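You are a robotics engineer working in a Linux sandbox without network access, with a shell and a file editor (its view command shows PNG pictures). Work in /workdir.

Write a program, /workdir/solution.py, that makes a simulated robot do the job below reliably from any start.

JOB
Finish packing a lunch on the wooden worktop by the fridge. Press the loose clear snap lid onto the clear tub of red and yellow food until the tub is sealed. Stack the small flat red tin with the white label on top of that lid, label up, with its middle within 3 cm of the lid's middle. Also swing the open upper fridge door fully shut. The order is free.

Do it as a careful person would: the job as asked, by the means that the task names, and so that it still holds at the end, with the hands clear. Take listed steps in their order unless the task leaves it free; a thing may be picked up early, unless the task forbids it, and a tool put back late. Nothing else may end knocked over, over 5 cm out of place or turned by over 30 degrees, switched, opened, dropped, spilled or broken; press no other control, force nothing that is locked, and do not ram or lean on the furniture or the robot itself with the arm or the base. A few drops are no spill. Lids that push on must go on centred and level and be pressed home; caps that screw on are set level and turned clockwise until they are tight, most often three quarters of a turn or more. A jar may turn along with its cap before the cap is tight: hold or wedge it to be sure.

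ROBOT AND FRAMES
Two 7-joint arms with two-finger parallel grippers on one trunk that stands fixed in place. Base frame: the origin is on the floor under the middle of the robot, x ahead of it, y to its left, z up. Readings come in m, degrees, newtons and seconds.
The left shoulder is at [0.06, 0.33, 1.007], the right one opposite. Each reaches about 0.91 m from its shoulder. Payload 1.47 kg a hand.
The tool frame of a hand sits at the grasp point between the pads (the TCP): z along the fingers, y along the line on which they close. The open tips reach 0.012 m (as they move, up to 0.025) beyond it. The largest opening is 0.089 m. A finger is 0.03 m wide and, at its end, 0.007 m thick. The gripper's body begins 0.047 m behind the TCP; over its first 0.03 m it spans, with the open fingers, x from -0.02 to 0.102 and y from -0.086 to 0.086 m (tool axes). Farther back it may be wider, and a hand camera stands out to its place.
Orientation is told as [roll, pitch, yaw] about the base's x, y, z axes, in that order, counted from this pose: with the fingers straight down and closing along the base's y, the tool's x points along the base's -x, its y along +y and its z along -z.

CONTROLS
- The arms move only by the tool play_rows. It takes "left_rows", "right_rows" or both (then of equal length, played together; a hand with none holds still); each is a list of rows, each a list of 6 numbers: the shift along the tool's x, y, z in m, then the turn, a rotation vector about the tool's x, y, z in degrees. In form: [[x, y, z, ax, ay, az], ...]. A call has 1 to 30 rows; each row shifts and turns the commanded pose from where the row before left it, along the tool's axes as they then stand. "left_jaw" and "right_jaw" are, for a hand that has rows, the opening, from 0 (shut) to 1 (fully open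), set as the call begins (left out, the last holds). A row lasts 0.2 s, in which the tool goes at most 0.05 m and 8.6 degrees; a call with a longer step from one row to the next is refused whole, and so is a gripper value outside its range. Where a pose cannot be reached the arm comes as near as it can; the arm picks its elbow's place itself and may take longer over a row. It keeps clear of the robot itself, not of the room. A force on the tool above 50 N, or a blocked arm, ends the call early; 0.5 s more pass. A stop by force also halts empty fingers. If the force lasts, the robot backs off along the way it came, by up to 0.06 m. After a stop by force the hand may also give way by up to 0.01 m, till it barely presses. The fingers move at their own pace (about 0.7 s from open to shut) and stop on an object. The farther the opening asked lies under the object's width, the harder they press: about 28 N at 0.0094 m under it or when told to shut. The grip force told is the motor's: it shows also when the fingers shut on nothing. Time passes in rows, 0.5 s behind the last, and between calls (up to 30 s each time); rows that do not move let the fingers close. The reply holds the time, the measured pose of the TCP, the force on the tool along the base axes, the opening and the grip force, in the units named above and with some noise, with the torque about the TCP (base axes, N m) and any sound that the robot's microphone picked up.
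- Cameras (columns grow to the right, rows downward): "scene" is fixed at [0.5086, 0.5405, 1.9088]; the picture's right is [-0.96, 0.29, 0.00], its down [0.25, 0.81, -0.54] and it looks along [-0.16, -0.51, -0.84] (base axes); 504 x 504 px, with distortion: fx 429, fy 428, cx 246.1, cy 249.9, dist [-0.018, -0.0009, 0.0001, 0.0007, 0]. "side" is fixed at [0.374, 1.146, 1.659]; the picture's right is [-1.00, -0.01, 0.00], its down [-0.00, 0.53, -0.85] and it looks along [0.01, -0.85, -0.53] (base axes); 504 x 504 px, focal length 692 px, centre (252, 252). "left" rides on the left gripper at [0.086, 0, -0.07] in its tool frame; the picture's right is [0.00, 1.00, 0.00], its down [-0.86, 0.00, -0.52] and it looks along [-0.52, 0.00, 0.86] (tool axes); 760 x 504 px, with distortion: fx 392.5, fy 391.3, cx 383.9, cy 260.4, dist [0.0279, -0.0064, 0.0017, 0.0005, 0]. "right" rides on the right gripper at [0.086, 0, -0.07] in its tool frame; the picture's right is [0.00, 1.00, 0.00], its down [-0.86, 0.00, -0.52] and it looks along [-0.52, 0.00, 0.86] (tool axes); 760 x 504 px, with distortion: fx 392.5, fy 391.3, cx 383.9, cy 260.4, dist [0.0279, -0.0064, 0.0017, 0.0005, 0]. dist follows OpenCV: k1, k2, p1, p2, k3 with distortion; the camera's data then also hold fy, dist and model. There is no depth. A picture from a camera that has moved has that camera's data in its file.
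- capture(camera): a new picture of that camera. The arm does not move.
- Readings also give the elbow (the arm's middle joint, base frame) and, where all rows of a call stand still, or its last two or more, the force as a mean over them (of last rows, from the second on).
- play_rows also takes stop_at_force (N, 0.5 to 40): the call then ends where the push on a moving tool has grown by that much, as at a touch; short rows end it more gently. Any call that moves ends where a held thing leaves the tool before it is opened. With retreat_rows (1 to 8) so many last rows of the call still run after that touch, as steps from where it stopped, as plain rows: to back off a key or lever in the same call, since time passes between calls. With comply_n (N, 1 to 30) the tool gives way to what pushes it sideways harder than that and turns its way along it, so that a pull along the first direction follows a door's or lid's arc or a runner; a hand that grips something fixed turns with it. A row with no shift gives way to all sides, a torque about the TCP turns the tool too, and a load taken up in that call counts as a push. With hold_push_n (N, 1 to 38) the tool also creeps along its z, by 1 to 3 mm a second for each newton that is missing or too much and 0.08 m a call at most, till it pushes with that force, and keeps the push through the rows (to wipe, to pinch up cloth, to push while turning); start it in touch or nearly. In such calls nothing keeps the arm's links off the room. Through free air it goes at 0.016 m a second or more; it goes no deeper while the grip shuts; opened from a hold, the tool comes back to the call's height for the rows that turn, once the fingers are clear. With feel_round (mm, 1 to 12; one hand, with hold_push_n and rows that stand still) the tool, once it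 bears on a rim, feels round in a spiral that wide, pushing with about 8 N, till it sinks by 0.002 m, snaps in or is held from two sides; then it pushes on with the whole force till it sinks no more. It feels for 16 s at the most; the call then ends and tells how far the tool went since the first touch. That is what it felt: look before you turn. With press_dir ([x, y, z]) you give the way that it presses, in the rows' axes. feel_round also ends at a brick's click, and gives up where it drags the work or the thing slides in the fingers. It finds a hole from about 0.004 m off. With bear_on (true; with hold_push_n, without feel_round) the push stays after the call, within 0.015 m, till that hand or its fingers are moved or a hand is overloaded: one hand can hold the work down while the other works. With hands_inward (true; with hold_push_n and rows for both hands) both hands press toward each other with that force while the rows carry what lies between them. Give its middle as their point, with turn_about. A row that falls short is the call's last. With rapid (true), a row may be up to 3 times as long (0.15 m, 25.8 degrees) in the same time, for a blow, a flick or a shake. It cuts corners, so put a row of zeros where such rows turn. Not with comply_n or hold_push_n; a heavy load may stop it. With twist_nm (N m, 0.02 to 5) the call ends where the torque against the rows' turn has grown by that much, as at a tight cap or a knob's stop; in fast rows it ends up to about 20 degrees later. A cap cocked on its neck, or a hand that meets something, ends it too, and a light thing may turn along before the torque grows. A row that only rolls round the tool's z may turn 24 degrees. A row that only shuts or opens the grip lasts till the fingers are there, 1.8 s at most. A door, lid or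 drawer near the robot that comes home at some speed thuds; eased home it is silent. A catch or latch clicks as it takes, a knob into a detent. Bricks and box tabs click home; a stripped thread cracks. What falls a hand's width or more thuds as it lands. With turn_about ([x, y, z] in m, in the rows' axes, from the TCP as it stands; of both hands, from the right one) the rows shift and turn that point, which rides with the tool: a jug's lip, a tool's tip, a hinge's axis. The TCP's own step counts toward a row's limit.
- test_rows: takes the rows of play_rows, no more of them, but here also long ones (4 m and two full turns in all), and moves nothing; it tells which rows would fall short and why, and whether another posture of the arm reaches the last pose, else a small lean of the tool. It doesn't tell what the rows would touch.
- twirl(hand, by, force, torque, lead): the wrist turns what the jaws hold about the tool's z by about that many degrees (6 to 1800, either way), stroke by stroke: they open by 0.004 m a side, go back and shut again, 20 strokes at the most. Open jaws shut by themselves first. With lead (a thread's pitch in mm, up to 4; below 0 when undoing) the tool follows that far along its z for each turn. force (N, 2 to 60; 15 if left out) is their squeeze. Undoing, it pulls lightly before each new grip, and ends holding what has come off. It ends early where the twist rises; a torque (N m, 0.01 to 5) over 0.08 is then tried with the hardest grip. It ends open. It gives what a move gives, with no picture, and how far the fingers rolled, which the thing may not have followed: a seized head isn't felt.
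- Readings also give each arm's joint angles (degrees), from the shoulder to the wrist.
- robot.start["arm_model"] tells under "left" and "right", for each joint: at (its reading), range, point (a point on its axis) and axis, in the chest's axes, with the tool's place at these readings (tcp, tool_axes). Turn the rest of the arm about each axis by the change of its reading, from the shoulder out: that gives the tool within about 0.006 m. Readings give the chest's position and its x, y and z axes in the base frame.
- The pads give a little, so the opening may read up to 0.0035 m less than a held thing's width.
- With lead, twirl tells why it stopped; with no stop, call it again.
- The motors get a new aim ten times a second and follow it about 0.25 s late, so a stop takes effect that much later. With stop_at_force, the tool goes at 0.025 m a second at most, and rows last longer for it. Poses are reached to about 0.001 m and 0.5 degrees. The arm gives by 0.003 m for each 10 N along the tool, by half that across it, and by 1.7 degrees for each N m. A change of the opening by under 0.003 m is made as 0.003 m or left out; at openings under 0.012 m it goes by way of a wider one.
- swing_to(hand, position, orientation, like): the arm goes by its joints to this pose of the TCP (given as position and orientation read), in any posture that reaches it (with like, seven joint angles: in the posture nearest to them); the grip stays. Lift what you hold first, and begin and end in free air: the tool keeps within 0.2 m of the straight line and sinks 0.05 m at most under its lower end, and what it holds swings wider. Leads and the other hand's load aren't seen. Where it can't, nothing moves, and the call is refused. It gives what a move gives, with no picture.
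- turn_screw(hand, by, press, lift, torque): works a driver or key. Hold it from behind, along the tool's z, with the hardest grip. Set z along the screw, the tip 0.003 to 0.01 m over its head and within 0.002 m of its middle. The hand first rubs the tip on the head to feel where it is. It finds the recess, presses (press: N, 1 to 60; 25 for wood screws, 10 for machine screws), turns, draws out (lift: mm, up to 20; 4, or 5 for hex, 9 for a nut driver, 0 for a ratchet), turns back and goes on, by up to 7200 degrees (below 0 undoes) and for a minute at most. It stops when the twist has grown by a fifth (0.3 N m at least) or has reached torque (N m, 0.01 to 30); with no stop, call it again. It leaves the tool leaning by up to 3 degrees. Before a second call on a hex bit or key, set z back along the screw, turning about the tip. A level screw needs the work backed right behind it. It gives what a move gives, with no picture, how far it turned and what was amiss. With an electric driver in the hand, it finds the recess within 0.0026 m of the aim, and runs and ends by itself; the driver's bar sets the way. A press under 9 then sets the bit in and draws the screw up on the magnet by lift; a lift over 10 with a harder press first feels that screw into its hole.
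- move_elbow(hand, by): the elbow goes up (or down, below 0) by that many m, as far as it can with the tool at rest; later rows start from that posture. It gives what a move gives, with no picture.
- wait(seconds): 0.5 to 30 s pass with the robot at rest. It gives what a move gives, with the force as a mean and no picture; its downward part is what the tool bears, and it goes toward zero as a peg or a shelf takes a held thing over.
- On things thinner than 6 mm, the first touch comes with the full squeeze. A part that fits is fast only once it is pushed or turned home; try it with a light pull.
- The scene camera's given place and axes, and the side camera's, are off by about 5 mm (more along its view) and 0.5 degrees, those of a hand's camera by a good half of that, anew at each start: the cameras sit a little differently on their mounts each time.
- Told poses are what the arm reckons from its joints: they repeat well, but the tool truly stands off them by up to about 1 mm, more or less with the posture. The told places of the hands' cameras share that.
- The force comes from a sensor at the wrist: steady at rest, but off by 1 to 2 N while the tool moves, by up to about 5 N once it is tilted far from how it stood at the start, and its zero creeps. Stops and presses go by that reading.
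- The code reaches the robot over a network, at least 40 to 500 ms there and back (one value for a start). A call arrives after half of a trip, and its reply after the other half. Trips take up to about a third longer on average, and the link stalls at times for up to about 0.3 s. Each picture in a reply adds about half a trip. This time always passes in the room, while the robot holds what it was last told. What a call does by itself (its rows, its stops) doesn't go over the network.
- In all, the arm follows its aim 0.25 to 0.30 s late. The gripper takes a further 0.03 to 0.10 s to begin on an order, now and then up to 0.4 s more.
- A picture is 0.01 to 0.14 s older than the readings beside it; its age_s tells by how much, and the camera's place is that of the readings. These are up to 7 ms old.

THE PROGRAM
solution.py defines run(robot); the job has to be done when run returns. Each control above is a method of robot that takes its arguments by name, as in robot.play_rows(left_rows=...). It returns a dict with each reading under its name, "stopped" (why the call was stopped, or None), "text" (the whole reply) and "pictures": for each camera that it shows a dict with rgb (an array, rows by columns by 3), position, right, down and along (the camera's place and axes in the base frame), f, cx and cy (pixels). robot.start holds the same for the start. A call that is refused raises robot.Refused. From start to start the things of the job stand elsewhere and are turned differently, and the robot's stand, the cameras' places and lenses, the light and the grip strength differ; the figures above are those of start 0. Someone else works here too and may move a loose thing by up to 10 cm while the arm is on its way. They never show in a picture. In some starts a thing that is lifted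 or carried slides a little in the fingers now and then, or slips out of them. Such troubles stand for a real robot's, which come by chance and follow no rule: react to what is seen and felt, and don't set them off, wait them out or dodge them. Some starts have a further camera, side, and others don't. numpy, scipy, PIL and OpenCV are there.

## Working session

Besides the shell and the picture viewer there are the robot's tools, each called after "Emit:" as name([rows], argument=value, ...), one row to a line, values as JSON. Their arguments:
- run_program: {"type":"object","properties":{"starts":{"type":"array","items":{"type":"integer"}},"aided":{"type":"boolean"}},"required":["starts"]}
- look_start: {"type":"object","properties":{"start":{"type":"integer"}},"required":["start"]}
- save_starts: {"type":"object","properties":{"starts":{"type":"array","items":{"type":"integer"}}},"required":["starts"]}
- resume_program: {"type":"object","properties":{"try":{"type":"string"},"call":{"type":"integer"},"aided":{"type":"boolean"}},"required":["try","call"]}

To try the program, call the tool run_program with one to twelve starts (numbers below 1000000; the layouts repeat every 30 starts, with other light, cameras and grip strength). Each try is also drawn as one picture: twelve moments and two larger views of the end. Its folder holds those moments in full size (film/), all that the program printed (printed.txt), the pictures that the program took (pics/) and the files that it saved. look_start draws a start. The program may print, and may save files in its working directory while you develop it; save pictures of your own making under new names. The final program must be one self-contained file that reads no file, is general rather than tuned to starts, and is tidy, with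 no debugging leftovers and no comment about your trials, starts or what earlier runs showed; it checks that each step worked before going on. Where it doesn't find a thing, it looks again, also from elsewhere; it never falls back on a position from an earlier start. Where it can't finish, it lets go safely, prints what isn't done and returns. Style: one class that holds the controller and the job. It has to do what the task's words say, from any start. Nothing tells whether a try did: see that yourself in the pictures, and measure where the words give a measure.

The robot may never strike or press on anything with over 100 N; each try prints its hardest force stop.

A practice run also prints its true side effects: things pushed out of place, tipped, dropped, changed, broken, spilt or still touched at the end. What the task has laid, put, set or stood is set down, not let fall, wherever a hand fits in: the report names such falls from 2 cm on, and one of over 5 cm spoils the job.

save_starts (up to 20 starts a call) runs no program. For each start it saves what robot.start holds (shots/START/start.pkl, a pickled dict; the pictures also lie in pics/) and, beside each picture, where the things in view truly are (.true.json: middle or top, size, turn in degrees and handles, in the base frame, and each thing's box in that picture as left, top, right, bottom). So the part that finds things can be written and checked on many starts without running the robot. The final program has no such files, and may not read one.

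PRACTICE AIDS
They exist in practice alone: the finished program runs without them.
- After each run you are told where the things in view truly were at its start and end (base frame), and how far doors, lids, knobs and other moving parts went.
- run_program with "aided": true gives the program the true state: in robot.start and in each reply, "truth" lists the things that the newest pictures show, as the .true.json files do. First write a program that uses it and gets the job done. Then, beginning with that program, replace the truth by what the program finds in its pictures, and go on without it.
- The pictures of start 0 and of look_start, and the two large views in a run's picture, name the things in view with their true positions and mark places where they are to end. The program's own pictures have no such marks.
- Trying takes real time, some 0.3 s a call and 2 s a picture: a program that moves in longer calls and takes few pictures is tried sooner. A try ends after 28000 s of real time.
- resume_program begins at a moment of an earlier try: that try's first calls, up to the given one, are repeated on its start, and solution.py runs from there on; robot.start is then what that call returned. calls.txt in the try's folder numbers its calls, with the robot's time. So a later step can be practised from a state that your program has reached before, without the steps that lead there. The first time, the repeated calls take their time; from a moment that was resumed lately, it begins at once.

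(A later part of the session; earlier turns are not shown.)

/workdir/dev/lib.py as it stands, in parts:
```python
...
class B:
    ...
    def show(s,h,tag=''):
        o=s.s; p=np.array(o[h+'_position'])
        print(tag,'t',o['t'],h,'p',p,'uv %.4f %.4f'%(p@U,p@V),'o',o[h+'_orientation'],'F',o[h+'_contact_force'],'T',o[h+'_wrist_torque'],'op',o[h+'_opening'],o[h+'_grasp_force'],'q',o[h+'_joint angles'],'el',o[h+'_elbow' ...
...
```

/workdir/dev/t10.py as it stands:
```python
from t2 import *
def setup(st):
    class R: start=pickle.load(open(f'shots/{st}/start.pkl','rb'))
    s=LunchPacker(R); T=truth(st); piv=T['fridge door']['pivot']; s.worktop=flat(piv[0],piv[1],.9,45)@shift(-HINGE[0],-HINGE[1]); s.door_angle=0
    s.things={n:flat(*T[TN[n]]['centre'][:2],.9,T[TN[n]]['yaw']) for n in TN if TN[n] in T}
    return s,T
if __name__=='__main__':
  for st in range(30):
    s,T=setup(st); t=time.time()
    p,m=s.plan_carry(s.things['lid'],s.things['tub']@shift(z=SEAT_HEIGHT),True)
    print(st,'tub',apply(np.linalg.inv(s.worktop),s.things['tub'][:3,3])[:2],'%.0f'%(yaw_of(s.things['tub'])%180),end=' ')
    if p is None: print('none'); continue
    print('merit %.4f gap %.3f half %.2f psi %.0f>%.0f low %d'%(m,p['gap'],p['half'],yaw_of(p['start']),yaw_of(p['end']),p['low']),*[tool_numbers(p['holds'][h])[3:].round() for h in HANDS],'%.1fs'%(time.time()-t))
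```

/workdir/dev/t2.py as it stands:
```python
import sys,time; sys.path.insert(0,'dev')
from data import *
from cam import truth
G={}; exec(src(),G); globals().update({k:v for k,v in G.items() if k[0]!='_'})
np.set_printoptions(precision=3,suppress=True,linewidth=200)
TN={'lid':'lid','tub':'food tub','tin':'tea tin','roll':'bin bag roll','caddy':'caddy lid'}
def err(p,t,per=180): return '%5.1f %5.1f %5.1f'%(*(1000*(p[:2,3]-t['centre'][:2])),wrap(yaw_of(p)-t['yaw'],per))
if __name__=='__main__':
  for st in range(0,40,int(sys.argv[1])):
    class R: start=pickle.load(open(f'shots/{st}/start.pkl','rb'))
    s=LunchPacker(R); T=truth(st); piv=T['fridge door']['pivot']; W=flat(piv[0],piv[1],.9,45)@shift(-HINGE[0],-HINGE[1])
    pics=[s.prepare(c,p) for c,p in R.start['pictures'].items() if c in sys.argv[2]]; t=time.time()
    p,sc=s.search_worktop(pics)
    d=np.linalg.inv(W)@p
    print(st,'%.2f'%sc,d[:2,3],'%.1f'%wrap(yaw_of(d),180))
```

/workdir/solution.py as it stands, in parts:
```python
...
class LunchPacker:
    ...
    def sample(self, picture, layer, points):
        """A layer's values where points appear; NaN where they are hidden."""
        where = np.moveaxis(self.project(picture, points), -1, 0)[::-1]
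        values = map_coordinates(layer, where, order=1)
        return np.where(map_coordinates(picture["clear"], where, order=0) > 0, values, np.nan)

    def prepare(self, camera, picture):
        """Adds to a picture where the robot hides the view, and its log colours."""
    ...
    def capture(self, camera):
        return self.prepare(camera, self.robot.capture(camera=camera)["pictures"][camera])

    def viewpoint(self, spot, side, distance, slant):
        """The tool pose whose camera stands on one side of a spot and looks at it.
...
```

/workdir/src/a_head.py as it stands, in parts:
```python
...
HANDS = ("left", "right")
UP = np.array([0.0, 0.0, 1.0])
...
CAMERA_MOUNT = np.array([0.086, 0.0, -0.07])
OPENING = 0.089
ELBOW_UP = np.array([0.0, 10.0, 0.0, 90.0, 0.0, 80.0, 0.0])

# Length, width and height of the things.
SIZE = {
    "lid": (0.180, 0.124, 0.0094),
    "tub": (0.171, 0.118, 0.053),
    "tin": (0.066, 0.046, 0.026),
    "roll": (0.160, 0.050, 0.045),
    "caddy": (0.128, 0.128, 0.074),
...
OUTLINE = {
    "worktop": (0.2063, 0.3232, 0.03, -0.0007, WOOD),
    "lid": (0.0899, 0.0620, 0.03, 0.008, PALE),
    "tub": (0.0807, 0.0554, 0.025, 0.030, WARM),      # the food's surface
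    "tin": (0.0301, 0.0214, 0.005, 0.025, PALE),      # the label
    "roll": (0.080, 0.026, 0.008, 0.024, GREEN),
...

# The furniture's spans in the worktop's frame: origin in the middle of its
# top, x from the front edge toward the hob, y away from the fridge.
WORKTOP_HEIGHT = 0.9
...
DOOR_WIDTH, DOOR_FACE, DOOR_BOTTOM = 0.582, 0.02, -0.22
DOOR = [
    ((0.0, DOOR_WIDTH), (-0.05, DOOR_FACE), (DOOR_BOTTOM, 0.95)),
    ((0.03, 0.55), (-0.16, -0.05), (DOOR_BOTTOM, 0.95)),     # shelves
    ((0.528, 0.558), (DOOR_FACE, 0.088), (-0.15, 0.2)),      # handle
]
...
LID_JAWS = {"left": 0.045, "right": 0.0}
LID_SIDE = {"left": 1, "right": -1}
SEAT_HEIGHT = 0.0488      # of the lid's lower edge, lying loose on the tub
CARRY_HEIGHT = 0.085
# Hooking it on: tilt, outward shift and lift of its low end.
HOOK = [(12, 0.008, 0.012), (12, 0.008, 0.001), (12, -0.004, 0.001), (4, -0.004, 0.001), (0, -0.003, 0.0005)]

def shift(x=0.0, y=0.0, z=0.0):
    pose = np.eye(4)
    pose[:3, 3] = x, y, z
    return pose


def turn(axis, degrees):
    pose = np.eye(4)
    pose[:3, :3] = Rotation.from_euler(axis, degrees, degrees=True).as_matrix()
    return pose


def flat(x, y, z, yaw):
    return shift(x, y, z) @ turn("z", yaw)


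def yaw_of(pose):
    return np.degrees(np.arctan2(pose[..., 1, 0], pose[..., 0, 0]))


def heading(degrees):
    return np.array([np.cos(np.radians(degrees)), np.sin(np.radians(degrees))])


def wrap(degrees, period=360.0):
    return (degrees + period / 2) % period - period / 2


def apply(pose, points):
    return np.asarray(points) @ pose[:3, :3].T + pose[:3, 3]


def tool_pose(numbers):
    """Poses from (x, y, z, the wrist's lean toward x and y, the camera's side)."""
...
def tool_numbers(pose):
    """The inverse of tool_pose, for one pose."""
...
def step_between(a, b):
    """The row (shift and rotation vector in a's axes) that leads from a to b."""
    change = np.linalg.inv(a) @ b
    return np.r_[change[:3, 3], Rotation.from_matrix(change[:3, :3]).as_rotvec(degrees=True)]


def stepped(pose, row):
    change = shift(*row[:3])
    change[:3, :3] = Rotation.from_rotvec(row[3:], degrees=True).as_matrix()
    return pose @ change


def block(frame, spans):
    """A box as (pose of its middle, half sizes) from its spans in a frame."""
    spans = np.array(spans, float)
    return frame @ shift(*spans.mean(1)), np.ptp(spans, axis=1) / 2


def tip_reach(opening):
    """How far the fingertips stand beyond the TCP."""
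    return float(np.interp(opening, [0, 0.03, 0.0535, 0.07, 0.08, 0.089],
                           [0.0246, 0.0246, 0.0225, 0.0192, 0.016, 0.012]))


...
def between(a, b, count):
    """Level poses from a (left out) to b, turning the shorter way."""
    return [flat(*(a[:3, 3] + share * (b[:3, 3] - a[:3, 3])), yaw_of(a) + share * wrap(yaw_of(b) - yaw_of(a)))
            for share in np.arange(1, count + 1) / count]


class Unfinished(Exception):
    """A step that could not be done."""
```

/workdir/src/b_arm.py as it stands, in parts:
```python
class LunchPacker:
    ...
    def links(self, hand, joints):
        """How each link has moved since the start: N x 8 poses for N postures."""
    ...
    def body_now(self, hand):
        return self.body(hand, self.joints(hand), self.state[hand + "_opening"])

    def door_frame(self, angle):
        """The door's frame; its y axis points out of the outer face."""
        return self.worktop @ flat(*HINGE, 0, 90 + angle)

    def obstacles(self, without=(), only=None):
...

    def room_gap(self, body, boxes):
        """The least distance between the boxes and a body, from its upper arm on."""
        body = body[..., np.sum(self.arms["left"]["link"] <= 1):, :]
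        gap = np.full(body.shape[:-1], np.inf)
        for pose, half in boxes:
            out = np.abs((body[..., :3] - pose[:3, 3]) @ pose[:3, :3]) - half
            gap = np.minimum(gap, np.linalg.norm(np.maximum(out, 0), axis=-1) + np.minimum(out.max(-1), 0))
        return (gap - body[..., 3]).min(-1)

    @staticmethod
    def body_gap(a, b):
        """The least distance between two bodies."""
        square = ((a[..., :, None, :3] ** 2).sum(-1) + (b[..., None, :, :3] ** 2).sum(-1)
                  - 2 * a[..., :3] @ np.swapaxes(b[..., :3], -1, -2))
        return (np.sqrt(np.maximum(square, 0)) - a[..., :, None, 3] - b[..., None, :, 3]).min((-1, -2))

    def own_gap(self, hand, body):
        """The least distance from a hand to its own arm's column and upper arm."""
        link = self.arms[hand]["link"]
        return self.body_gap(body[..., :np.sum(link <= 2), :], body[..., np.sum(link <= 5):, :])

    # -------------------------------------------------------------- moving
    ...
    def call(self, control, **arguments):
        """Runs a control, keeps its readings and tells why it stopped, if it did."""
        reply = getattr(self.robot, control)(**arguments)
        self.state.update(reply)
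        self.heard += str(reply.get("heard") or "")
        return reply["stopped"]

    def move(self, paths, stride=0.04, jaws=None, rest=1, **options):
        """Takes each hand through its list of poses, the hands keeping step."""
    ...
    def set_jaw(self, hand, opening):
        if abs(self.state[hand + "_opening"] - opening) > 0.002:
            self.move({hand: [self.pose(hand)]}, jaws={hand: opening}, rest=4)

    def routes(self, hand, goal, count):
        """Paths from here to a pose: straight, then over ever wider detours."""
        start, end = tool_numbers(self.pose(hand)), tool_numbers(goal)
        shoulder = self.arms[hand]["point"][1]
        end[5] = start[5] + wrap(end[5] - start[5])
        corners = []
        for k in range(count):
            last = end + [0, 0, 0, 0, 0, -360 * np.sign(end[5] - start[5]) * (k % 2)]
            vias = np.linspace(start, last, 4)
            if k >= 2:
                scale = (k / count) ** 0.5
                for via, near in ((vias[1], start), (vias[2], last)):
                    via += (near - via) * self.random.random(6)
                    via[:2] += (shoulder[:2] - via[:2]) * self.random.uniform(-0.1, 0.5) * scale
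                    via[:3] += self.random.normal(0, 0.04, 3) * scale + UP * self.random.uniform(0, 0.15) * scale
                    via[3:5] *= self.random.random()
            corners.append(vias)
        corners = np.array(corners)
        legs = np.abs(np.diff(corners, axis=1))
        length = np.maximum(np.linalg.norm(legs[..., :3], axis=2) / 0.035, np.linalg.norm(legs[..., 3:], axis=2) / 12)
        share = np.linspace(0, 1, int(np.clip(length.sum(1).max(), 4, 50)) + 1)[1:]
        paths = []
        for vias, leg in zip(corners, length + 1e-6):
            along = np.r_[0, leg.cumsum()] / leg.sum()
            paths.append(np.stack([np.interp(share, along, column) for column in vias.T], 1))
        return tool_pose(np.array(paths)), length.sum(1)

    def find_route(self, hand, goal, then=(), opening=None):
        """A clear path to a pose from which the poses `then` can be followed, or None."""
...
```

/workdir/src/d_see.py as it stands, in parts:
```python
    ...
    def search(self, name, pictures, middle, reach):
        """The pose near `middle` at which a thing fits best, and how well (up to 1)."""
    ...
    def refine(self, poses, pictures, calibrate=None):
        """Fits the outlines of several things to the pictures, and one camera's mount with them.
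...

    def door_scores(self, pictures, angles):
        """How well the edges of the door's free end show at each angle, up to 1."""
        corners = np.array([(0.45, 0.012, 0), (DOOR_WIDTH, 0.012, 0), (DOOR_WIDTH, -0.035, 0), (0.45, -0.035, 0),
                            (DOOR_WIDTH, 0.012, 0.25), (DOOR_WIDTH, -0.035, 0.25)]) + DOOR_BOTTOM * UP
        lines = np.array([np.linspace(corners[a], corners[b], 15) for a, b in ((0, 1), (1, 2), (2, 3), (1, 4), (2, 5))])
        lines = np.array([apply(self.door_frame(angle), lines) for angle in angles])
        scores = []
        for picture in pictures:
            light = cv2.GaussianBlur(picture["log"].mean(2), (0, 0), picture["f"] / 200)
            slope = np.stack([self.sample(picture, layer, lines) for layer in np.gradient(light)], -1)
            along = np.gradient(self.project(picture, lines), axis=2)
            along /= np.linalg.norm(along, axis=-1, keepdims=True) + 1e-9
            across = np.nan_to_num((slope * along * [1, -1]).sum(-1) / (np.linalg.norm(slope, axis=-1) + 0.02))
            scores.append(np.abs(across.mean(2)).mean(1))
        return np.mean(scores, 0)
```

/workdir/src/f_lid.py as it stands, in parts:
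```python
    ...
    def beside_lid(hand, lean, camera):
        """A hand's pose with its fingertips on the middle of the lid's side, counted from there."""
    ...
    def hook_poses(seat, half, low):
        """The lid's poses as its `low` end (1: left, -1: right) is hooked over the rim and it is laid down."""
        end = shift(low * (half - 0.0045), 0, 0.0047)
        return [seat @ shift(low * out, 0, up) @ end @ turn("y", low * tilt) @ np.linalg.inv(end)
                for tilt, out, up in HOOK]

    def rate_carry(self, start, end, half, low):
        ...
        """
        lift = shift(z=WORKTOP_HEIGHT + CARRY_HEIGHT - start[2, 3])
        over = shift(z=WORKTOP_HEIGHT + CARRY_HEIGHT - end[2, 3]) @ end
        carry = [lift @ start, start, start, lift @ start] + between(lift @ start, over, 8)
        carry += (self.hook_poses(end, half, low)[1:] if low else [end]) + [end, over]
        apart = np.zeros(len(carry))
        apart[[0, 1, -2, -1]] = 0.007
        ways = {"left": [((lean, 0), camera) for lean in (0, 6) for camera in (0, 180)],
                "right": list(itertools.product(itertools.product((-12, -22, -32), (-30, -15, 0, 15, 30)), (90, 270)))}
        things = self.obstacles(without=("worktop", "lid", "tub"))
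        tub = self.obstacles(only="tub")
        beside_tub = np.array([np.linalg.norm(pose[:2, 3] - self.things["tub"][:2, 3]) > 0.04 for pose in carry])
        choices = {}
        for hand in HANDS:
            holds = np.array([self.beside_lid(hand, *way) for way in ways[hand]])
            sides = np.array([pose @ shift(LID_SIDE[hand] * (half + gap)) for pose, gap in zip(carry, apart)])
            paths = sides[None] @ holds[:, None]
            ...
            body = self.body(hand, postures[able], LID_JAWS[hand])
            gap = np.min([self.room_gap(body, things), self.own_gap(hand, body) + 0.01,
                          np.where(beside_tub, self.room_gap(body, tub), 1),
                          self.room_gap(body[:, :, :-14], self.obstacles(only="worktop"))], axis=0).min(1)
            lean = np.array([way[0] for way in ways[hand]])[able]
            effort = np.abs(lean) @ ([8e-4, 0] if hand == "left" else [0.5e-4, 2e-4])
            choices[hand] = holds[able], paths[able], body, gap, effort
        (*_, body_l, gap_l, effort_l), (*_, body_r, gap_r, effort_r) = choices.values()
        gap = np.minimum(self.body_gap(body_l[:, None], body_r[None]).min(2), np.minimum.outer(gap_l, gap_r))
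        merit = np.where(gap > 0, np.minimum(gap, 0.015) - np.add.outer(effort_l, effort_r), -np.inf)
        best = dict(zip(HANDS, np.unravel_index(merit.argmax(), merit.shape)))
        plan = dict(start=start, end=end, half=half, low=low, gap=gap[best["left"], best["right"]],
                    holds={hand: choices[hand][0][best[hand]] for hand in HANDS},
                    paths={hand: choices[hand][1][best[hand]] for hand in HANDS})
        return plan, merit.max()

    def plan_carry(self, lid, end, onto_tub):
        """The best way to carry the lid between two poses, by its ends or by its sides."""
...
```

Emit:
run_program(starts=[20], aided=true)

```text
start 20: the program ran to its end; ended at 34 s after 11 calls; force stops 0; side effects: none; picture: runs/018_start20/film.png
truly, at the start (base frame, m): fridge door middle [0.669, -0.622, 1.262], turned to 35.0 degrees (shut 0.0, open 112.0); food tub middle [0.542, 0.167, 0.927], turned 37.0 degrees; tea tin middle [0.678, 0.035, 0.913], turned -138.0 degrees; lid middle [0.332, 0.332, 0.905], turned 45.0 degrees; caddy lid middle [0.76, 0.216, 0.968], turned 45.0 degrees; bin bag roll middle [0.633, 0.357, 0.922], turned 135.0 degrees; tea bag caddy middle [0.76, 0.216, 0.931], turned 45.0 degrees
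truly, at the end (base frame, m): fridge door middle [0.669, -0.622, 1.262], turned to 35.0 degrees (shut 0.0, open 112.0); food tub middle [0.542, 0.167, 0.927], turned 37.0 degrees; tea tin middle [0.678, 0.035, 0.913], turned -138.0 degrees; lid middle [0.332, 0.332, 0.905], turned 45.0 degrees
truly, parts that move: fridge door turns from 0 (shut) to 112 (open) degrees: 35 at the start, 35 to 35 on the way, 35 at the end
right like [ -6.814 -40.937   3.525 117.575   2.376 103.3   175.   ] [False] gap 0.001 0.256 zmin 1.159
   got [ -9.9 -40.9   5.2 117.4   3.3 103.6 174.8] 10.5 real 7.2 sim [-0.  -0.  -0.  -0.2 -0.2  0. ] []
left like [  14.248   -7.457    0.191   86.427    1.782  102.045 -120.196] [ True] gap 0.117 0.272 zmin 1.167
   got [  14.    -7.5    0.5   86.5    1.7  102.  -120.3] 2.5 real 1.4 sim [ 0.  -0.  -0.  -0.   0.1  0. ] []
left like [  7.318  -1.417   0.723  81.042   4.823  93.956 -36.345] [ True] gap 0.123 0.378 zmin 1.198
   got [  8.   -1.4  -0.1  80.9   5.1  94.  -36.4] 3.7 real 2.6 sim [ 0.     0.     0.     0.186 -0.1    0.099] []
left like [ 24.003 -13.811  -1.911  96.379 -18.831  89.399  65.992] [ True] gap 0.122 0.360 zmin 1.201
   got [ 21.5 -13.9   0.1  96.5 -18.2  89.2  65.4] 4.0 real 2.9 sim [-0.     0.     0.     0.034  0.    -0.094] []
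left like [ 22.744 -56.861  -1.145 152.061 -17.893  78.147  69.746] [ True] gap 0.114 0.359 zmin 1.031
   got [ 22.1 -56.9  -0.6 152.2 -17.5  77.9  69.3] 3.2 real 2.1 sim [ 0.001 -0.     0.     0.031 -0.1   -0.095] []
left like [ -25.389  -42.637    0.965  143.357   18.534   82.804 -102.601] [ True] gap 0.103 0.364 zmin 1.021
   got [ -24.9  -42.5    0.6  143.4   18.4   82.6 -102.2] 6.0 real 4.2 sim [-0.     0.    -0.     0.038 -0.1    0.19 ] []
left like [ 33.262  -1.81   -2.978 107.472 -18.581  70.602  80.934] [ True] gap 0.113 0.307 zmin 1.030
   got [ 27.3  -1.6   2.9 107.1 -18.4  71.   80.7] 6.6 real 4.5 sim [ 0.     0.     0.    -0.269 -0.    -0.095] []
left like [  5.053  -4.385   2.707 110.804  18.188  67.465 -73.348] [ True] gap 0.118 0.308 zmin 1.043
   got [  8.4  -4.4  -0.7 110.8  18.1  67.5 -73.4] 5.8 real 3.9 sim [ 0.001 -0.     0.     0.1   -0.2   -0.   ] []
left like [ 46.654 -27.344   2.037 121.323  19.05   60.18  142.959] [ True] gap 0.114 0.179 zmin 1.053
   got [ 44.7 -27.3   3.5 121.2  20.2  60.6 142. ] 8.0 real 5.1 sim [-0.   0.  -0.  -0.1 -0.   0. ] []
```

```bash
cd /workdir; python3 - <<'E'
s=open('src/b_arm.py').read()
a=s.index('    def routes(')
s=s[:a]+'''    def find_route(self, hand, goal):
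        """Postures that lead to the posture `goal`, clear of the room and the other arm; or None."""
        other, boxes = self.body_now(HANDS[hand == "left"]), self.obstacles()

        def gaps(postures):
            body = self.body(hand, postures, self.state[hand + "_opening"])
            return np.min([self.room_gap(body, boxes), self.body_gap(body, other) + 0.015,
                           self.own_gap(hand, body) + 0.02], axis=0)

        line = np.linspace(self.joints(hand), goal, 4)
        wanted = min(0.03, gaps(line[[0, -1]]).min() - 0.002)
        low, high = self.arms[hand]["limits"].T
        best, best_merit, best_gap = line, -np.inf, -np.inf
        for count, spread in [(1, 0)] + [(80, spread) for spread in (10, 25, 25, 10, 40, 25, 10, 5)]:
            corners = np.repeat(best[None], count, 0)
            corners[:, 1:3] += self.random.normal(0, spread, (count, 2, 7)) * [1, 1, 0.3, 1, 0.5, 1, 1]
            corners[:, 1:3] = np.clip(corners[:, 1:3], low + 5, high - 5)
            ways = np.linspace(corners[:, :-1], corners[:, 1:], 14, axis=2)
            gap = gaps(ways).reshape(count, -1)
            length = np.linalg.norm(np.diff(corners, axis=1), axis=2).sum(1)
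            merit = np.minimum(gap.min(1), wanted) + np.minimum(gap, 0.03).mean(1) - 3e-5 * length
            if merit.max() > best_merit:
                best, best_merit, best_gap = corners[merit.argmax()], merit.max(), gap[merit.argmax()].min()
            if best_gap >= wanted:
                return best[[-1]] if count == 1 else best[1:]
        return best[1:] if best_gap >= min(wanted, 0.003) else None

    def swing(self, hand, posture):
        """Goes to a posture along the straight line in joint space, in moderate pieces."""
        start = self.joints(hand)
        pieces = int(np.abs((posture - start) * [1, 1, 1, 1, 1, 1, 0.5]).max() // 50) + 1
        for joints in np.linspace(start, posture, pieces + 1)[1:]:
            pose = self.links(hand, joints[None])[0, 7] @ self.arms[hand]["tool"]
            spin = Rotation.from_matrix(pose[:3, :3] @ np.diag([-1.0, 1.0, -1.0]))
            if self.call("swing_to", hand=hand, position=pose[:3, 3].tolist(), like=joints.tolist(),
                         orientation=spin.as_euler("xyz", degrees=True).tolist()):
                raise Unfinished(f"the {hand} arm met something on its way")

    def travel(self, hand, *goals):
        """Goes through free air to the first of the poses that can be reached; tells whether it did."""
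        postures, able = self.postures(hand, np.array(goals)[:, None])
        for goal in postures[able, 0]:
            body = self.body(hand, goal, self.state[hand + "_opening"])
            if self.room_gap(body, self.obstacles()) < 0 or self.own_gap(hand, body) < -0.015:
                continue
            for _ in range(2):
                route = self.find_route(hand, goal)
                if route is None:
                    break
                try:
                    for posture in route:
                        self.swing(hand, posture)
                    return True
                except self.robot.Refused:
                    continue
        return False
'''
open('src/b_arm.py','w').write(s)
E
cd dev; cat > t11.py <<'E'
from t10 import *
for st in map(int,sys.argv[1].split(',')):
    s,T=setup(st); lid=s.things['lid']; end=s.things['tub']@shift(z=SEAT_HEIGHT)
    old=LunchPacker.body_gap
    def bg(a,b):
        r=old(a,b)
        if a.ndim==5: print('  mutual',r.min(2).max().round(3),'worst step',r.reshape(-1,r.shape[-1])[r.min(2).argmax()].argmin())
        return r
    s.body_gap=bg
    print(st); s.plan_carry(lid,end,True)
E
python3 t11.py 4,5,10,3
```

```text
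4
  mutual -0.05 worst step 1
  mutual -0.034 worst step 1
  mutual 0.052 worst step 12
  mutual 0.081 worst step 14
5
  mutual -0.027 worst step 1
  mutual -0.027 worst step 1
  mutual -0.026 worst step 12
  mutual -0.01 worst step 17
10
  mutual -0.012 worst step 0
  mutual -0.015 worst step 1
  mutual 0.021 worst step 12
  mutual 0.056 worst step 11
3
  mutual 0.019 worst step 1
  mutual 0.019 worst step 1
  mutual 0.082 worst step 13
  mutual 0.082 worst step 13
```

```bash
cd /workdir; python3 - <<'E'
s=open('src/d_see.py').read()
a=s.index('    def door_scores')
s=s[:a].rstrip()+'\n'
open('src/d_see.py','w').write(s)
s=open('src/a_head.py').read()
s=s.replace('''class Unfinished(Exception):
    """A step that could not be done."""''','''class Setback(Exception):
    """A step went wrong; it can be tried again after a fresh look."""''')
s=s.replace('''# The furniture's spans''','''LEAST_SCORE = {"worktop": 0.15, "lid": 0.25, "tub": 0.3, "tin": 0.22, "roll": 0.5, "caddy": 0.25}

# The furniture's spans''')
open('src/a_head.py','w').write(s)
s=open('src/b_arm.py').read().replace('Unfinished','Setback')
open('src/b_arm.py','w').write(s)
E
cat > src/e_look.py <<'E'

    # ------------------------------------------------------------- looking

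    def look(self, spot, side, distance, slant):
        """A picture of a spot from the left hand, as a list: empty if no view near that one is reached.

        `side` is counted from the worktop's x axis.
        """
        side += yaw_of(self.worktop)
        views = [self.viewpoint(spot, side + aside, distance + back, slant + steeper)
                 for back in (0, 0.05) for steeper in (0, -12, 12) for aside in (0, 25, -25, 50, -50)]
        return [self.capture("left")] if self.travel("left", *views) else []

    def set_worktop(self, pose):
        """Keeps the worktop's pose, with its x axis away from the robot."""
        self.worktop = pose if pose[:2, 0] @ pose[:2, 3] > 0 else pose @ turn("z", 180)

    def find_worktop(self):
        pictures = [self.prepare(camera, self.state["pictures"][camera]) for camera in ("scene", "left")]
        for _ in range(3):
            pose, score = self.search("worktop", pictures, [0.5, 0.1, WORKTOP_HEIGHT], 0.4)
            if score > LEAST_SCORE["worktop"]:
                return self.set_worktop(pose)
            self.move({"left": [shift(-0.05, 0, 0.02) @ self.pose("left") @ turn("z", -35)]})
            pictures += [self.capture("scene"), self.capture("left")]
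        raise Setback("the worktop was not found")

    def survey(self, names=tuple(SIZE)):
        """Looks over the whole worktop and finds it and the things on it."""
        middle = apply(self.worktop, [-0.035, -0.01, 0])
        pictures = []
        for side, slant in ((180, 22), (270, 16), (0, 4)):
            pictures += self.look(middle, side, 0.40, slant)
        if not pictures:
            raise Setback("the worktop cannot be viewed")
        pose, score = self.search("worktop", pictures, self.worktop[:3, 3], 0.06)
        if score > LEAST_SCORE["worktop"]:
            self.set_worktop(pose)
        for name in names:
            pose, score = self.search(name, pictures, self.worktop[:3, 3], 0.36)
            self.things.pop(name, None)
            if score > LEAST_SCORE[name]:
                self.things[name] = pose
        sharp = {name: self.things[name] for name in ("lid", "tub", "tin") if name in names and name in self.things}
        poses, _ = self.refine(dict(sharp, worktop=self.worktop), pictures, "left")
        self.worktop = poses.pop("worktop")
        self.things.update(poses)

    def measure(self, *names):
        """Measures things exactly, each from close by and from two sides."""
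        for _ in range(3):
            if any(name not in self.things for name in names):
                raise Setback(f"the {' or the '.join(names)} was not found")
            pictures = []
            for name, sides in zip(names, itertools.cycle([(0, 240), (240, 0)])):
                for side in sides:
                    pictures += self.look(self.things[name][:3, 3] + OUTLINE[name][3] * UP, side, 0.22, 6)
            if all([self.still_there(name, pictures[2 * k:][:2]) for k, name in enumerate(names)]):
                poses, confirmed = self.refine({name: self.things[name] for name in names}, pictures, "left")
                self.things.update(poses)
                if min(confirmed.values()) > 0.5:
                    return
        raise Setback(f"the {' or the '.join(names)} could not be measured")

    def still_there(self, name, pictures, within=0.012):
        """Whether pictures show a thing where it was; if it is elsewhere, that is noted."""
        was = self.things[name]
        pose, score = self.search(name, pictures, was[:3, 3], 0.12)
        if score < LEAST_SCORE[name]:
            raise Setback(f"the {name} is not to be seen where it was")
        if np.linalg.norm(pose[:2, 3] - was[:2, 3]) < within and abs(wrap(yaw_of(pose) - yaw_of(was), 180)) < 8:
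            return True
        self.things[name] = pose
        return False

    # ------------------------------------------------------------ the door

    def see_door(self):
        """The angle at which the door's pale free end stands out from the dark floor, or None."""
        angles = np.arange(7, 80, 0.5)
        across = np.array([(DOOR_WIDTH - 0.04, -0.035), (DOOR_WIDTH - 0.015, -0.035),
                           (DOOR_WIDTH + 0.015, 0.012), (DOOR_WIDTH + 0.04, 0.012)])
        points = np.array([[(x, y, DOOR_BOTTOM + z) for z in np.linspace(0.02, 0.2, 10)] for x, y in across])
        points = np.array([apply(self.door_frame(angle), points) for angle in angles])
        spot = apply(self.door_frame(25), [DOOR_WIDTH, 0, DOOR_BOTTOM + 0.07])
        for picture in self.look(spot, 55, 0.75, 55):
            light = self.sample(picture, picture["log"].mean(2), points)
            contrast = np.nan_to_num(light[:, :2].min(1) - light[:, 2:].max(1))
            contrast = np.clip(contrast, -0.5, 0.8).mean(1)
            if contrast.max() > 0.2:
                return float(angles[contrast > 0.8 * contrast.max()].mean())
        return None

    def door_path(self, angles):
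        """The right hand's poses with its fingertips on the door's outer face at these angles."""
        ways = list(itertools.product((48, 58, 38), (175, 160, 190), (0, 180)))
        holds = [tool_pose([0, 0, 0, *(lean * heading(side)), side + camera]) @ shift(z=-tip_reach(0) - 0.006)
                 for lean, side, camera in ways]
        level = turn("z", yaw_of(self.worktop))
        spots = [shift(*apply(self.door_frame(angle), [0.535, DOOR_FACE, 0.24])) @ level for angle in angles]
        paths = np.array(spots)[None] @ np.array(holds)[:, None]
        postures, able = self.postures("right", paths)
        for path, body in zip(paths[able], self.body("right", postures[able], 0)[:, :, :-14]):
            if min(self.room_gap(spheres, [block(self.door_frame(angle), spans) for spans in DOOR])
                   for spheres, angle in zip(body, angles)) > 0.005:
                return list(path)
        raise Setback("the door's outer face is out of reach")

    def shut_door(self):
        angle = self.see_door()
        if angle is None:
            raise Setback("the open door was not found")
        self.door_angle = angle
        path = self.door_path(np.r_[np.linspace(angle + 5, 5, 10), -1.5])
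        self.set_jaw("right", 0)
        if not self.travel("right", path[0]):
            raise Setback("no way leads round the door")
        self.heard = ""
        self.move({"right": path[1:-1]}, stride=0.015)
        for force in (10, 25, 40):
            self.move({"right": path[-1:]}, stride=0.004, stop_at_force=force)
            if "click" in self.heard:
                break
        tip = apply(np.linalg.inv(self.door_frame(0)) @ self.pose("right"), [0, 0, tip_reach(0)])
        home = "click" in self.heard or tip[1] < DOOR_FACE + 0.012
        self.move({"right": [path[-2], path[-3]]}, stride=0.02)
        self.door_angle = 0.0
        self.park("right")
        if not home or self.see_door() is not None:
            raise Setback("the door did not stay shut")

    def park(self, hand):
        """Takes a hand to a place before its shoulder, out of the other's way."""
        shoulder = self.arms[hand]["point"][1]
        self.travel(hand, *[tool_pose([shoulder[0] + ahead, shoulder[1] + aside * LID_SIDE[hand], 1.17, 0, 0, side])
                            for ahead, aside in ((0.3, 0), (0.3, 0.1), (0.25, -0.1)) for side in (90, 270)])
E
cat >> src/f_lid.py <<'E'

    def plan_stopover(self):
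        """A carry to a free place on the worktop from which the tub is well within reach, or None."""
        seat = self.things["tub"] @ shift(z=SEAT_HEIGHT)
        boxes = self.obstacles(without=("worktop", "lid", "furniture"))
        outline = np.mgrid[-0.09:0.09:7j, -0.062:0.062:5j, 0.005:0.005:1j].reshape(3, -1).T
        best, tried = (None, -np.inf), 0
        for x, y, yaw in self.random.uniform([-0.13, -0.2, 0], [0.1, 0.24, 180], (400, 3)):
            place = self.worktop @ flat(x, y, 0, yaw)
            on_top = (np.abs(apply(flat(x, y, 0, yaw), outline)[:, :2]) < OUTLINE["worktop"][:2]).all()
            spheres = np.c_[apply(place, outline), np.full(len(outline), 0.025)]
            if not on_top or self.room_gap(spheres, boxes, 0) < 0:
                continue
            onward = self.plan_carry(place, seat, True)[1]
            if onward > best[1]:
                plan, merit = self.plan_carry(self.things["lid"], place, False)
                best = max(best, (plan, min(merit, onward)), key=lambda pair: pair[1])
            tried += 1
            if best[1] > 0.008 or tried == 30:
                break
        return best

    def lid_hands(self, plan, poses, apart=0.0):
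        """Both hands' poses for the lid's poses."""
        return {hand: [pose @ shift(LID_SIDE[hand] * (plan["half"] + apart)) @ plan["holds"][hand] for pose in poses]
                for hand in HANDS}

    def squeeze(self, plan):
        """How hard the hands press on the lid: the lesser of their two forces."""
        line = self.pose("left")[:3, 3] - self.pose("right")[:3, 3]
        return min(LID_SIDE[hand] * self.force(hand) @ line for hand in HANDS) / np.linalg.norm(line)

    def take_lid(self, plan):
        """Brings the fingertips down on both sides of the lid and squeezes it between them."""
        self.park("right")
        for hand in HANDS:
            self.set_jaw(hand, LID_JAWS[hand])
            if not self.travel(hand, plan["paths"][hand][0]):
                raise Setback(f"the {hand} hand cannot get to the lid")
        pictures = [self.capture(camera) for camera in HANDS + ("scene",)]
        if not self.still_there("lid", pictures):
            raise Setback("the lid has been moved")
        start = plan["start"]
        self.move(self.lid_hands(plan, [start @ shift(z=0.02)], 0.007), stride=0.02)
        if self.move(self.lid_hands(plan, [start], 0.007), stride=0.005, stop_at_force=5):
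            raise Setback("the fingers met something beside the lid")
        self.move(self.lid_hands(plan, [start], 0.002), stride=0.003)
        still = [[0.0] * 6] * 10
        self.call("play_rows", left_rows=still, right_rows=still, hands_inward=True, hold_push_n=SQUEEZE)
        self.call("wait", seconds=0.5)
        if self.squeeze(plan) < SQUEEZE / 2:
            raise Setback("the lid was not caught between the hands")
        # The fork's fingers tell where the lid now lies along the line of the squeeze.
        fork = np.linalg.inv(start) @ self.pose("left")
        start = start @ shift(fork[0, 3] - plan["holds"]["left"][0, 3] - plan["half"])
        plan["holds"] = {hand: np.linalg.inv(start @ shift(LID_SIDE[hand] * plan["half"])) @ self.pose(hand)
                         for hand in HANDS}
        plan["start"] = start

    def carry_lid(self, plan):
        self.take_lid(plan)
        start, end, half, low = (plan[key] for key in ("start", "end", "half", "low"))
        lifted, over = (shift(z=WORKTOP_HEIGHT + CARRY_HEIGHT - pose[2, 3]) @ pose for pose in (start, end))
        hook = self.hook_poses(end, half, low) if low else [end @ shift(z=0.012), end]
        held = dict(hands_inward=True, hold_push_n=SQUEEZE)
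        self.move(self.lid_hands(plan, [lifted]), stride=0.012, **held)
        self.move(self.lid_hands(plan, between(lifted, over, 10)), stride=0.015, **held)
        pictures = [self.capture(camera) for camera in HANDS + ("scene",)]
        if self.squeeze(plan) < SQUEEZE / 3:
            raise Setback("the lid slipped out")
        self.move(self.lid_hands(plan, hook[:1]), stride=0.006, **held)
        for pose, following in zip(hook, hook[1:]):
            self.move(self.lid_hands(plan, [stepped(pose, step_between(pose, following) * k / 6) for k in range(1, 7)]))
        self.release_lid(plan, hook[-1])
        self.things["lid"] = hook[-1]

    def release_lid(self, plan, pose):
        """Takes any weight off the lid, parts the hands and raises them."""
        for _ in range(4):
            if max(self.force(hand)[2] for hand in HANDS) < 3:
                break
            self.move({hand: [shift(z=0.0015) @ self.pose(hand)] for hand in HANDS}, rest=2)
        outward = {hand: LID_SIDE[hand] * 0.009 * np.r_[heading(yaw_of(pose)), 0] for hand in HANDS}
        self.move({hand: [shift(*outward[hand]) @ self.pose(hand)] for hand in HANDS}, stride=0.003)
        self.move({hand: [shift(z=0.05) @ self.pose(hand)] for hand in HANDS}, stride=0.015)
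        self.park("right")

    def touch(self, hand, pose, depth, force=3):
        """Lowers a hand from a pose until it touches; returns the pose of the touch, or None."""
        self.move({hand: [pose]}, stride=0.02)
        if self.move({hand: [shift(z=-depth) @ pose]}, stride=0.002, stop_at_force=force):
            return self.pose(hand)
        return None

    def press_lid(self):
        lid = self.things["lid"]
        self.set_jaw("left", 0)
        top = lid[:3, 3] + UP * (SIZE["lid"][2] + tip_reach(0))
        if not self.travel("left", *[tool_pose([*(top + 0.04 * UP), 0, 0, yaw_of(lid) + side]) for side in (0, 180, 90, 270)]):
            raise Setback("the lid's middle is out of reach")
        above = self.pose("left")
        touch = self.touch("left", shift(z=-0.03) @ above, 0.02)
        if touch is None or touch[2, 3] > top[2] + 0.001:
            self.move({"left": [above]})
            raise Setback("the lid does not sit on the tub's rim")
        self.heard = ""
        for _ in range(12):
            self.move({"left": [shift(z=-0.0015) @ self.pose("left")]}, rest=2)
            if "snap" in self.heard or self.force("left")[2] > 45:
                break
        self.move({"left": [shift(z=0.05) @ self.pose("left")]}, stride=0.01)
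        if "snap" not in self.heard:
            raise Setback("the lid did not snap on")

    def seal_tub(self):
        for _ in range(3):
            self.measure("lid", "tub")
            plan, merit = self.plan_carry(self.things["lid"], self.things["tub"] @ shift(z=SEAT_HEIGHT), True)
            if merit < 0:
                plan, merit = max((plan, merit), self.plan_stopover(), key=lambda pair: pair[1])
            if merit == -np.inf:
                break
            self.carry_lid(plan)
            if plan["low"]:
                return self.press_lid()
        raise Setback("no way was found to carry the lid to the tub")
E
python3 - <<'E'
s=open('/workdir/src/b_arm.py').read()
s=s.replace('''    def room_gap(self, body, boxes):
        """The least distance between the boxes and a body, from its upper arm on."""
        body = body[..., np.sum(self.arms["left"]["link"] <= 1):, :]
''','''    @staticmethod
    def room_gap(body, boxes, first=COLUMN_SPHERES):
        """The least distance between the boxes and a body's spheres, by default from its upper arm on."""
        body = body[..., first:, :]
''')
open('/workdir/src/b_arm.py','w').write(s)
s=open('/workdir/src/a_head.py').read()
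s=s.replace('OPENING = 0.089\n','OPENING = 0.089\nCOLUMN_SPHERES, FINGER_SPHERES = 6, 14    # the first and the last of those that cover an arm\n').replace('CARRY_HEIGHT = 0.085\n','CARRY_HEIGHT = 0.085\nSQUEEZE = 8.0\n')
open('/workdir/src/a_head.py','w').write(s)
E
sed -i 's/:-14\]/:-FINGER_SPHERES]/' src/e_look.py src/f_lid.py
cat > dev/w3.py <<'E'


import pickle,time,traceback
class Spy:
    def __init__(s,robot): s.r=robot; s.start=robot.start; s.Refused=robot.Refused; s.log=[]; s.T={t['name']:t for t in robot.start.get('truth') or []}; s.f=open('log.txt','w'); s.n=0; s.p=None
    def note(s,*a): print(*a,file=s.f,flush=True)
    def __getattr__(s,k):
        def f(**a):
            import sys
            who='>'.join(x.name for x in traceback.extract_stack()[:-1] if x.name not in ('call','run','f','<module>','<listcomp>','wrapped') and x.filename==traceback.extract_stack()[-1].filename)
            s.n+=1
            try: o=getattr(s.r,k)(**a)
            except s.Refused as e: s.note(s.n,who,k,'REFUSED',e); raise
            for t in o.get('truth') or []: s.T[t['name']]=t
            if k=='capture':
                c=a['camera']; p=dict(o['pictures'][c]); p['rgb']=cv2.imencode('.png',p['rgb'])[1]
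                p.update(camera=c,tag=who,n=s.n,joints={h:s.p.joints(h) for h in HANDS},opening={h:s.p.state[h+'_opening'] for h in HANDS},tool={h:s.p.pose(h) for h in HANDS},truth=dict(s.T),things=dict(s.p.things),worktop=s.p.worktop,mount=dict(s.p.mount)); s.log.append(p)
                s.note(s.n,who,c,*['%s %s %s t%s %s'%(n,t['centre'],t.get('yaw'),t.get('tilt'),t.get('foot_top_z')) for n,t in s.T.items() if n in ('lid','food tub','tea tin')])
            else:
                hs=[h for h in HANDS if h+'_rows' in a or a.get('hand')==h or k=='wait']
                s.note(s.n,'t%.0f'%o['t'],who,k,{x:y for x,y in a.items() if x in('stop_at_force','hold_push_n')} or '',*['%s %s F%s o%.4f'%(h[0],o[h+'_position'],o[h+'_contact_force'],o[h+'_opening']) for h in hs],o['stopped'] or '',o.get('heard') or '', ('dq %.0f'%np.abs(np.array(o[a['hand']+'_joint angles'])-a['like']).max()) if k=='swing_to' else '')
            return o
        return f
def spy(robot):
    np.set_printoptions(precision=4,suppress=True,linewidth=200)
    r=Spy(robot); s=LunchPacker(r); r.p=s
    def wrapf(name,show):
        old=getattr(s,name)
        def wrapped(*a,**k):
            v=old(*a,**k); r.note('   #',name,show(a,v)); return v
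        setattr(s,name,wrapped)
    wrapf('search',lambda a,v:'%s %s %.1f score %.2f'%(a[0],v[0][:3,3],yaw_of(v[0]),v[1]))
    wrapf('refine',lambda a,v:' '.join('%s %s %.1f c%.2f'%(n,p[:3,3],yaw_of(p),v[1][n]) for n,p in v[0].items()))
    wrapf('see_door',lambda a,v:v)
    old=s.carry_lid
    def wrapped(p): r.note('   # plan half',p['half'],'psi %.0f>%.0f'%(yaw_of(p['start']),yaw_of(p['end'])),p['end'][:3,3],'low',p['low'],'gap %.3f'%p['gap'],*[tool_numbers(p['holds'][h])[3:].round() for h in HANDS]); return old(p)
    s.carry_lid=wrapped
    return r,s
def run(robot):
    r,s=spy(robot)
    try:
        s.find_worktop(); s.set_jaw('left',0); s.survey(); s.shut_door(); s.seal_tub()
    except Setback as e: print('SETBACK',e); r.note('SETBACK',e)
    finally:
        try:
            s.set_jaw('left',0)
            for side in (0,240): s.look(s.things['lid'][:3,3],side,.22,6)
            s.capture('scene')
        except Exception as e: print(e)
        pickle.dump(dict(start=dict(robot.start),log=r.log,truth=r.T),open('data.pkl','wb'))
E
cat src/*.py dev/w3.py > solution.py; cd dev; cat > t13.py <<'E'
from t10 import *
class Ref(Exception): pass
for st in range(30):
    s,T=setup(st); s.door_angle=35; s.robot.Refused=Ref; t=time.time(); n=[0]
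    for h in HANDS: s.state[h+'_opening']=0
    def swing(h,q): s.state[h+'_joint angles']=q; n[0]+=1
    s.swing=swing; s.capture=lambda c:1
    out=[]
    for side,sl in ((180,22),(270,16),(0,4)): out.append(len(s.look(apply(s.worktop,[-.035,-.01,0]),side,.4,sl)))
    out.append(len(s.look(apply(s.door_frame(25),[DOOR_WIDTH,0,-.15]),55,.75,55))); out.append(n[0])
    try:
        path=s.door_path(np.r_[np.linspace(40,5,10),-1.5]); out+=[s.travel('right',path[0]),n[0],tool_numbers(path[0]).round(2)]
        s.door_angle=0; s.state['right_joint angles']=s.postures('right',np.array([path[-3:]]))[0][0,0]; s.park('right'); out.append(n[0])
    except Setback as e: out.append(e)
    p,m=s.plan_carry(s.things['lid'],s.things['tub']@shift(z=SEAT_HEIGHT),True)
    if m<0: p,m=s.plan_stopover(); out.append('stop %.4f %s %.0f>%.0f'%(m,p['end'][:2,3],yaw_of(p['start']),yaw_of(p['end'])))
    for h in HANDS: s.state[h+'_opening']=LID_JAWS[h]; out+=[s.travel(h,p['paths'][h][0]),n[0]]
    print(st,*out,'%.1fs'%(time.time()-t))
E
python3 t13.py
```

```text
0 1 1 1 1 4 True 7 [   0.4    -0.67    1.16  -36.77  -30.85 -140.  ] 10 True 11 True 12 1.3s
1 1 1 1 1 4 True 7 [   0.43   -0.71    1.16  -36.77  -30.85 -140.  ] 10 True 11 True 12 2.8s
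2 1 1 1 1 4 True 7 [   0.4    -0.67    1.16  -36.77  -30.85 -140.  ] 10 True 11 True 14 1.4s
3 1 1 1 1 4 True 7 [   0.36   -0.64    1.16  -36.77  -30.85 -140.  ] 10 stop 0.0081 [0.278 0.454] 45>59 True 11 True 14 14.8s
4 1 1 1 1 4 True 7 [   0.36   -0.64    1.16  -36.77  -30.85 -140.  ] 10 stop -0.0133 [0.262 0.417] 45>59 True 11 True 14 15.8sTraceback (most recent call last):
  File "/workdir/dev/t13.py", line 16, in <module>
    if m<0: p,m=s.plan_stopover(); out.append('stop %.4f %s %.0f>%.0f'%(m,p['end'][:2,3],yaw_of(p['start']),yaw_of(p['end'])))
                                                                          ~^^^^^^^
TypeError: 'NoneType' object is not subscriptable
```

```bash
cd /workdir/dev; cat > t11.py <<'E'
from t10 import *
import itertools
for st in map(int,sys.argv[1].split(',')):
    s,T=setup(st); F=s.things['lid']; print(st,F[:3,3],yaw_of(F))
    L={}
    for c in (0,180):
        P=np.array([F@shift(.097)@s.beside_lid('left',(0,0),c)])[:,None]; Q,able=s.postures('left',P); L[c]=s.body('left',Q[0,0],.045); print(Q[0,0])
    for a in (0,-6,-12,-22,-32):
        row=[]
        for b in (-40,-30,-15,0,15,30):
            for c in (90,270):
                P=np.array([F@shift(-.097)@s.beside_lid('right',(a,b),c)])[:,None]; Q,able=s.postures('right',P); B=s.body('right',Q[0,0],0)
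                d=np.linalg.norm(L[0][:,None,:3]-B[None,:,:3],axis=2)-L[0][:,None,3]-B[None,:,3]; i,j=np.unravel_index(d.argmin(),d.shape)
                row.append('%s%4.0f(%d,%d)'%(' ' if able[0] else 'X',d.min()*1e3,i,j))
        print(a,' '.join(row))
print(s.arms['left']['link'])
E
python3 t11.py 5,0
```

```text
5 [0.297 0.368 0.9  ] 45.00000000000001
[-20.354 -23.092  -0.001 146.74    0.     56.354  24.667]
[ -20.352  -23.13     0.002  146.77     0.001   56.362 -155.33 ]
0    32(4,25)    56(4,27)    17(4,25)    37(4,27)     1(4,25)    11(4,27)    -6(4,25)   -11(4,27)   -29(14,19)   -29(14,19) X -86(7,17) X -86(7,17)
-6    23(4,25)    47(4,27)     7(4,25)    27(4,27)   -10(4,25)    -0(4,27)   -16(4,25)   -22(4,27)   -30(7,17)   -38(4,27) X -89(7,17) X -89(7,17)
-12    13(4,25)    40(4,27)    -3(4,25)    19(4,27)   -21(4,25)   -11(4,27)   -27(4,25)   -34(4,27)   -27(4,22)   -50(4,27)   -78(7,17)   -78(7,17)
-22    -2(4,25)    27(4,27)   -20(4,25)     5(4,27)   -39(4,25)   -27(4,27)   -43(4,25)   -51(4,27)   -42(4,22)   -68(4,27)   -72(7,19)   -72(4,27)
-32   -16(4,25)    17(4,27)   -36(4,25)    -6(4,27)   -57(4,25)   -41(4,27)   -56(4,25)   -62(4,27)   -57(4,26)   -76(4,27)   -93(4,21)   -93(4,21)
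0 [0.332 0.332 0.9  ] 45.00000000000001
[-13.026 -18.256   0.001 142.663  -0.004  55.586  31.987]
[ -13.026  -18.256    0.001  142.663   -0.004   55.586 -148.013]
0    72(4,25)    80(27,28)    53(4,25)    75(27,24)    31(4,25)    52(4,27)    16(4,25)    18(14,19)   -16(14,19)   -16(14,19) X -47(7,17) X -47(7,17)
-6    64(4,25)    91(27,24)    45(4,25)    74(4,27)    21(4,25)    43(4,27)     8(4,25)    16(4,27)    -3(14,19)    -5(4,27)   -41(7,17)   -41(7,17)
-12    57(4,25)    89(4,27)    37(4,25)    67(4,27)    12(4,25)    35(4,27)    -1(4,25)     8(4,27)    -4(4,25)   -14(4,27)   -27(7,17)   -32(4,27)
-22    44(4,25)    79(4,27)    24(4,25)    56(4,27)    -2(4,25)    22(4,27)   -14(4,25)    -3(4,27)   -15(4,25)   -24(4,27)   -39(4,21)   -42(4,27)
-32    33(4,25)    70(4,27)    12(4,25)    46(4,27)   -16(4,25)    11(4,27)   -23(4,25)   -10(4,27)   -20(4,25)   -26(4,27)   -51(4,20)   -51(4,20)
[0 0 0 0 1 1 2 2 3 3 4 4 4 5 5 5 5 5 6 6 7 7 7 7 7 7 7 7 7]
```

```bash
cd /workdir; sed -i 's/itertools.product((-12, -22, -32), (-30, -15, 0, 15, 30))/itertools.product((-3, -12, -22, -32), (-35, -22, -10, 0, 10, 22, 35))/; s/self.body_gap(body_l\[:, None\], body_r\[None\]).min(2), /self.body_gap(body_l[:, None], body_r[None]).min(2) + 0.008, /' src/f_lid.py; cd dev; python3 t10.py | cut -c1-150 | awk '{ if ($0 ~ /none/ || $0 ~ /merit -/ || $0 ~ /merit 0.00[0-5]/) print }'
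cat > t14.py <<'E'
from t10 import *
for st in map(int,sys.argv[1].split(',')):
    s,T=setup(st); seat=s.things["tub"] @ shift(z=SEAT_HEIGHT); boxes = s.obstacles(without=("worktop", "lid", "furniture")); t=time.time()
    outline = np.mgrid[-0.085:0.085:7j, -0.057:0.057:5j, 0.005:0.005:1j].reshape(3, -1).T
    print(st,apply(np.linalg.inv(s.worktop),s.things['lid'][:3,3]))
    for x,y in ((-.1,.17),(-.05,.15),(0,.17),(-.1,.21),(-.05,.21)):
        row=[]
        for yaw in range(-75,100,25):
            place=s.worktop@flat(x,y,0,yaw)
            if s.room_gap(np.c_[apply(place, outline), np.full(len(outline), 0.02)],boxes,0)<0: row.append('   --    '); continue
            a=s.plan_carry(s.things['lid'],place,False)[1]; b=s.plan_carry(place,seat,True)[1] if a>-1 else -np.inf
            row.append('%4.0f/%4.0f'%(a*1e3,b*1e3))
        print((x,y),' '.join(row))
    print(time.time()-t)
E
python3 t14.py 4,5
```

```text
3 tub [-0.016 -0.005] 44 merit 0.0016 gap 0.004 half 0.09 psi 45>44 low -1 [ -0.  -0. 180.] [ -3. -10. -90.] 0.7s
4 tub [-0.082 -0.053] 124 none
5 tub [-0.074 -0.046] 101 none
10 tub [-0.043 -0.041] 119 merit 0.0006 gap 0.011 half 0.06 psi 135>29 low -1 [-0. -0.  0.] [-32.  35. -90.] 0.5s
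15 tub [-0.038  0.014] 42 merit 0.0053 gap 0.010 half 0.09 psi 45>42 low -1 [ -0.  -0. 180.] [ -3. -22.  90.] 0.7s
22 tub [-0.01  -0.013] 129 merit 0.0051 gap 0.009 half 0.06 psi 135>39 low -1 [-0. -0.  0.] [-32.  -0. -90.] 0.5s
4 [-0.106  0.154  0.   ]
(-0.1, 0.17) -inf/-inf   -5/  13   -2/  13   10/-inf    5/   7 -inf/-inf -inf/-inf
(-0.05, 0.15)    --     -inf/-inf    7/-inf    6/-inf   -3/  13    --     -inf/-inf
(0, 0.17) -inf/-inf -inf/-inf -inf/-inf   -2/-inf -inf/-inf -inf/-inf -inf/-inf
(-0.1, 0.21) -inf/-inf -inf/-inf -inf/-inf    3/  10    7/-inf -inf/-inf -inf/-inf
(-0.05, 0.21) -inf/-inf -inf/-inf    4/  10    8/   3   -1/   2 -inf/-inf -inf/-inf
15.456865072250366
5 [-0.106  0.154  0.   ]
(-0.1, 0.17)   -3/   9    --       10/  11   10/-inf   10/  12 -inf/-inf    --    
(-0.05, 0.15)    --        --        7/-inf   10/  11    --        --        --    
(0, 0.17) -inf/-inf   -2/   9    0/-inf    1/   1 -inf/-inf -inf/-inf -inf/-inf
(-0.1, 0.21) -inf/-inf    0/  10    7/  11   10/  -4   10/   6 -inf/-inf -inf/-inf
(-0.05, 0.21) -inf/-inf -inf/-inf    8/  10    8/  -4    7/  12 -inf/-inf -inf/-inf
15.759566068649292
```

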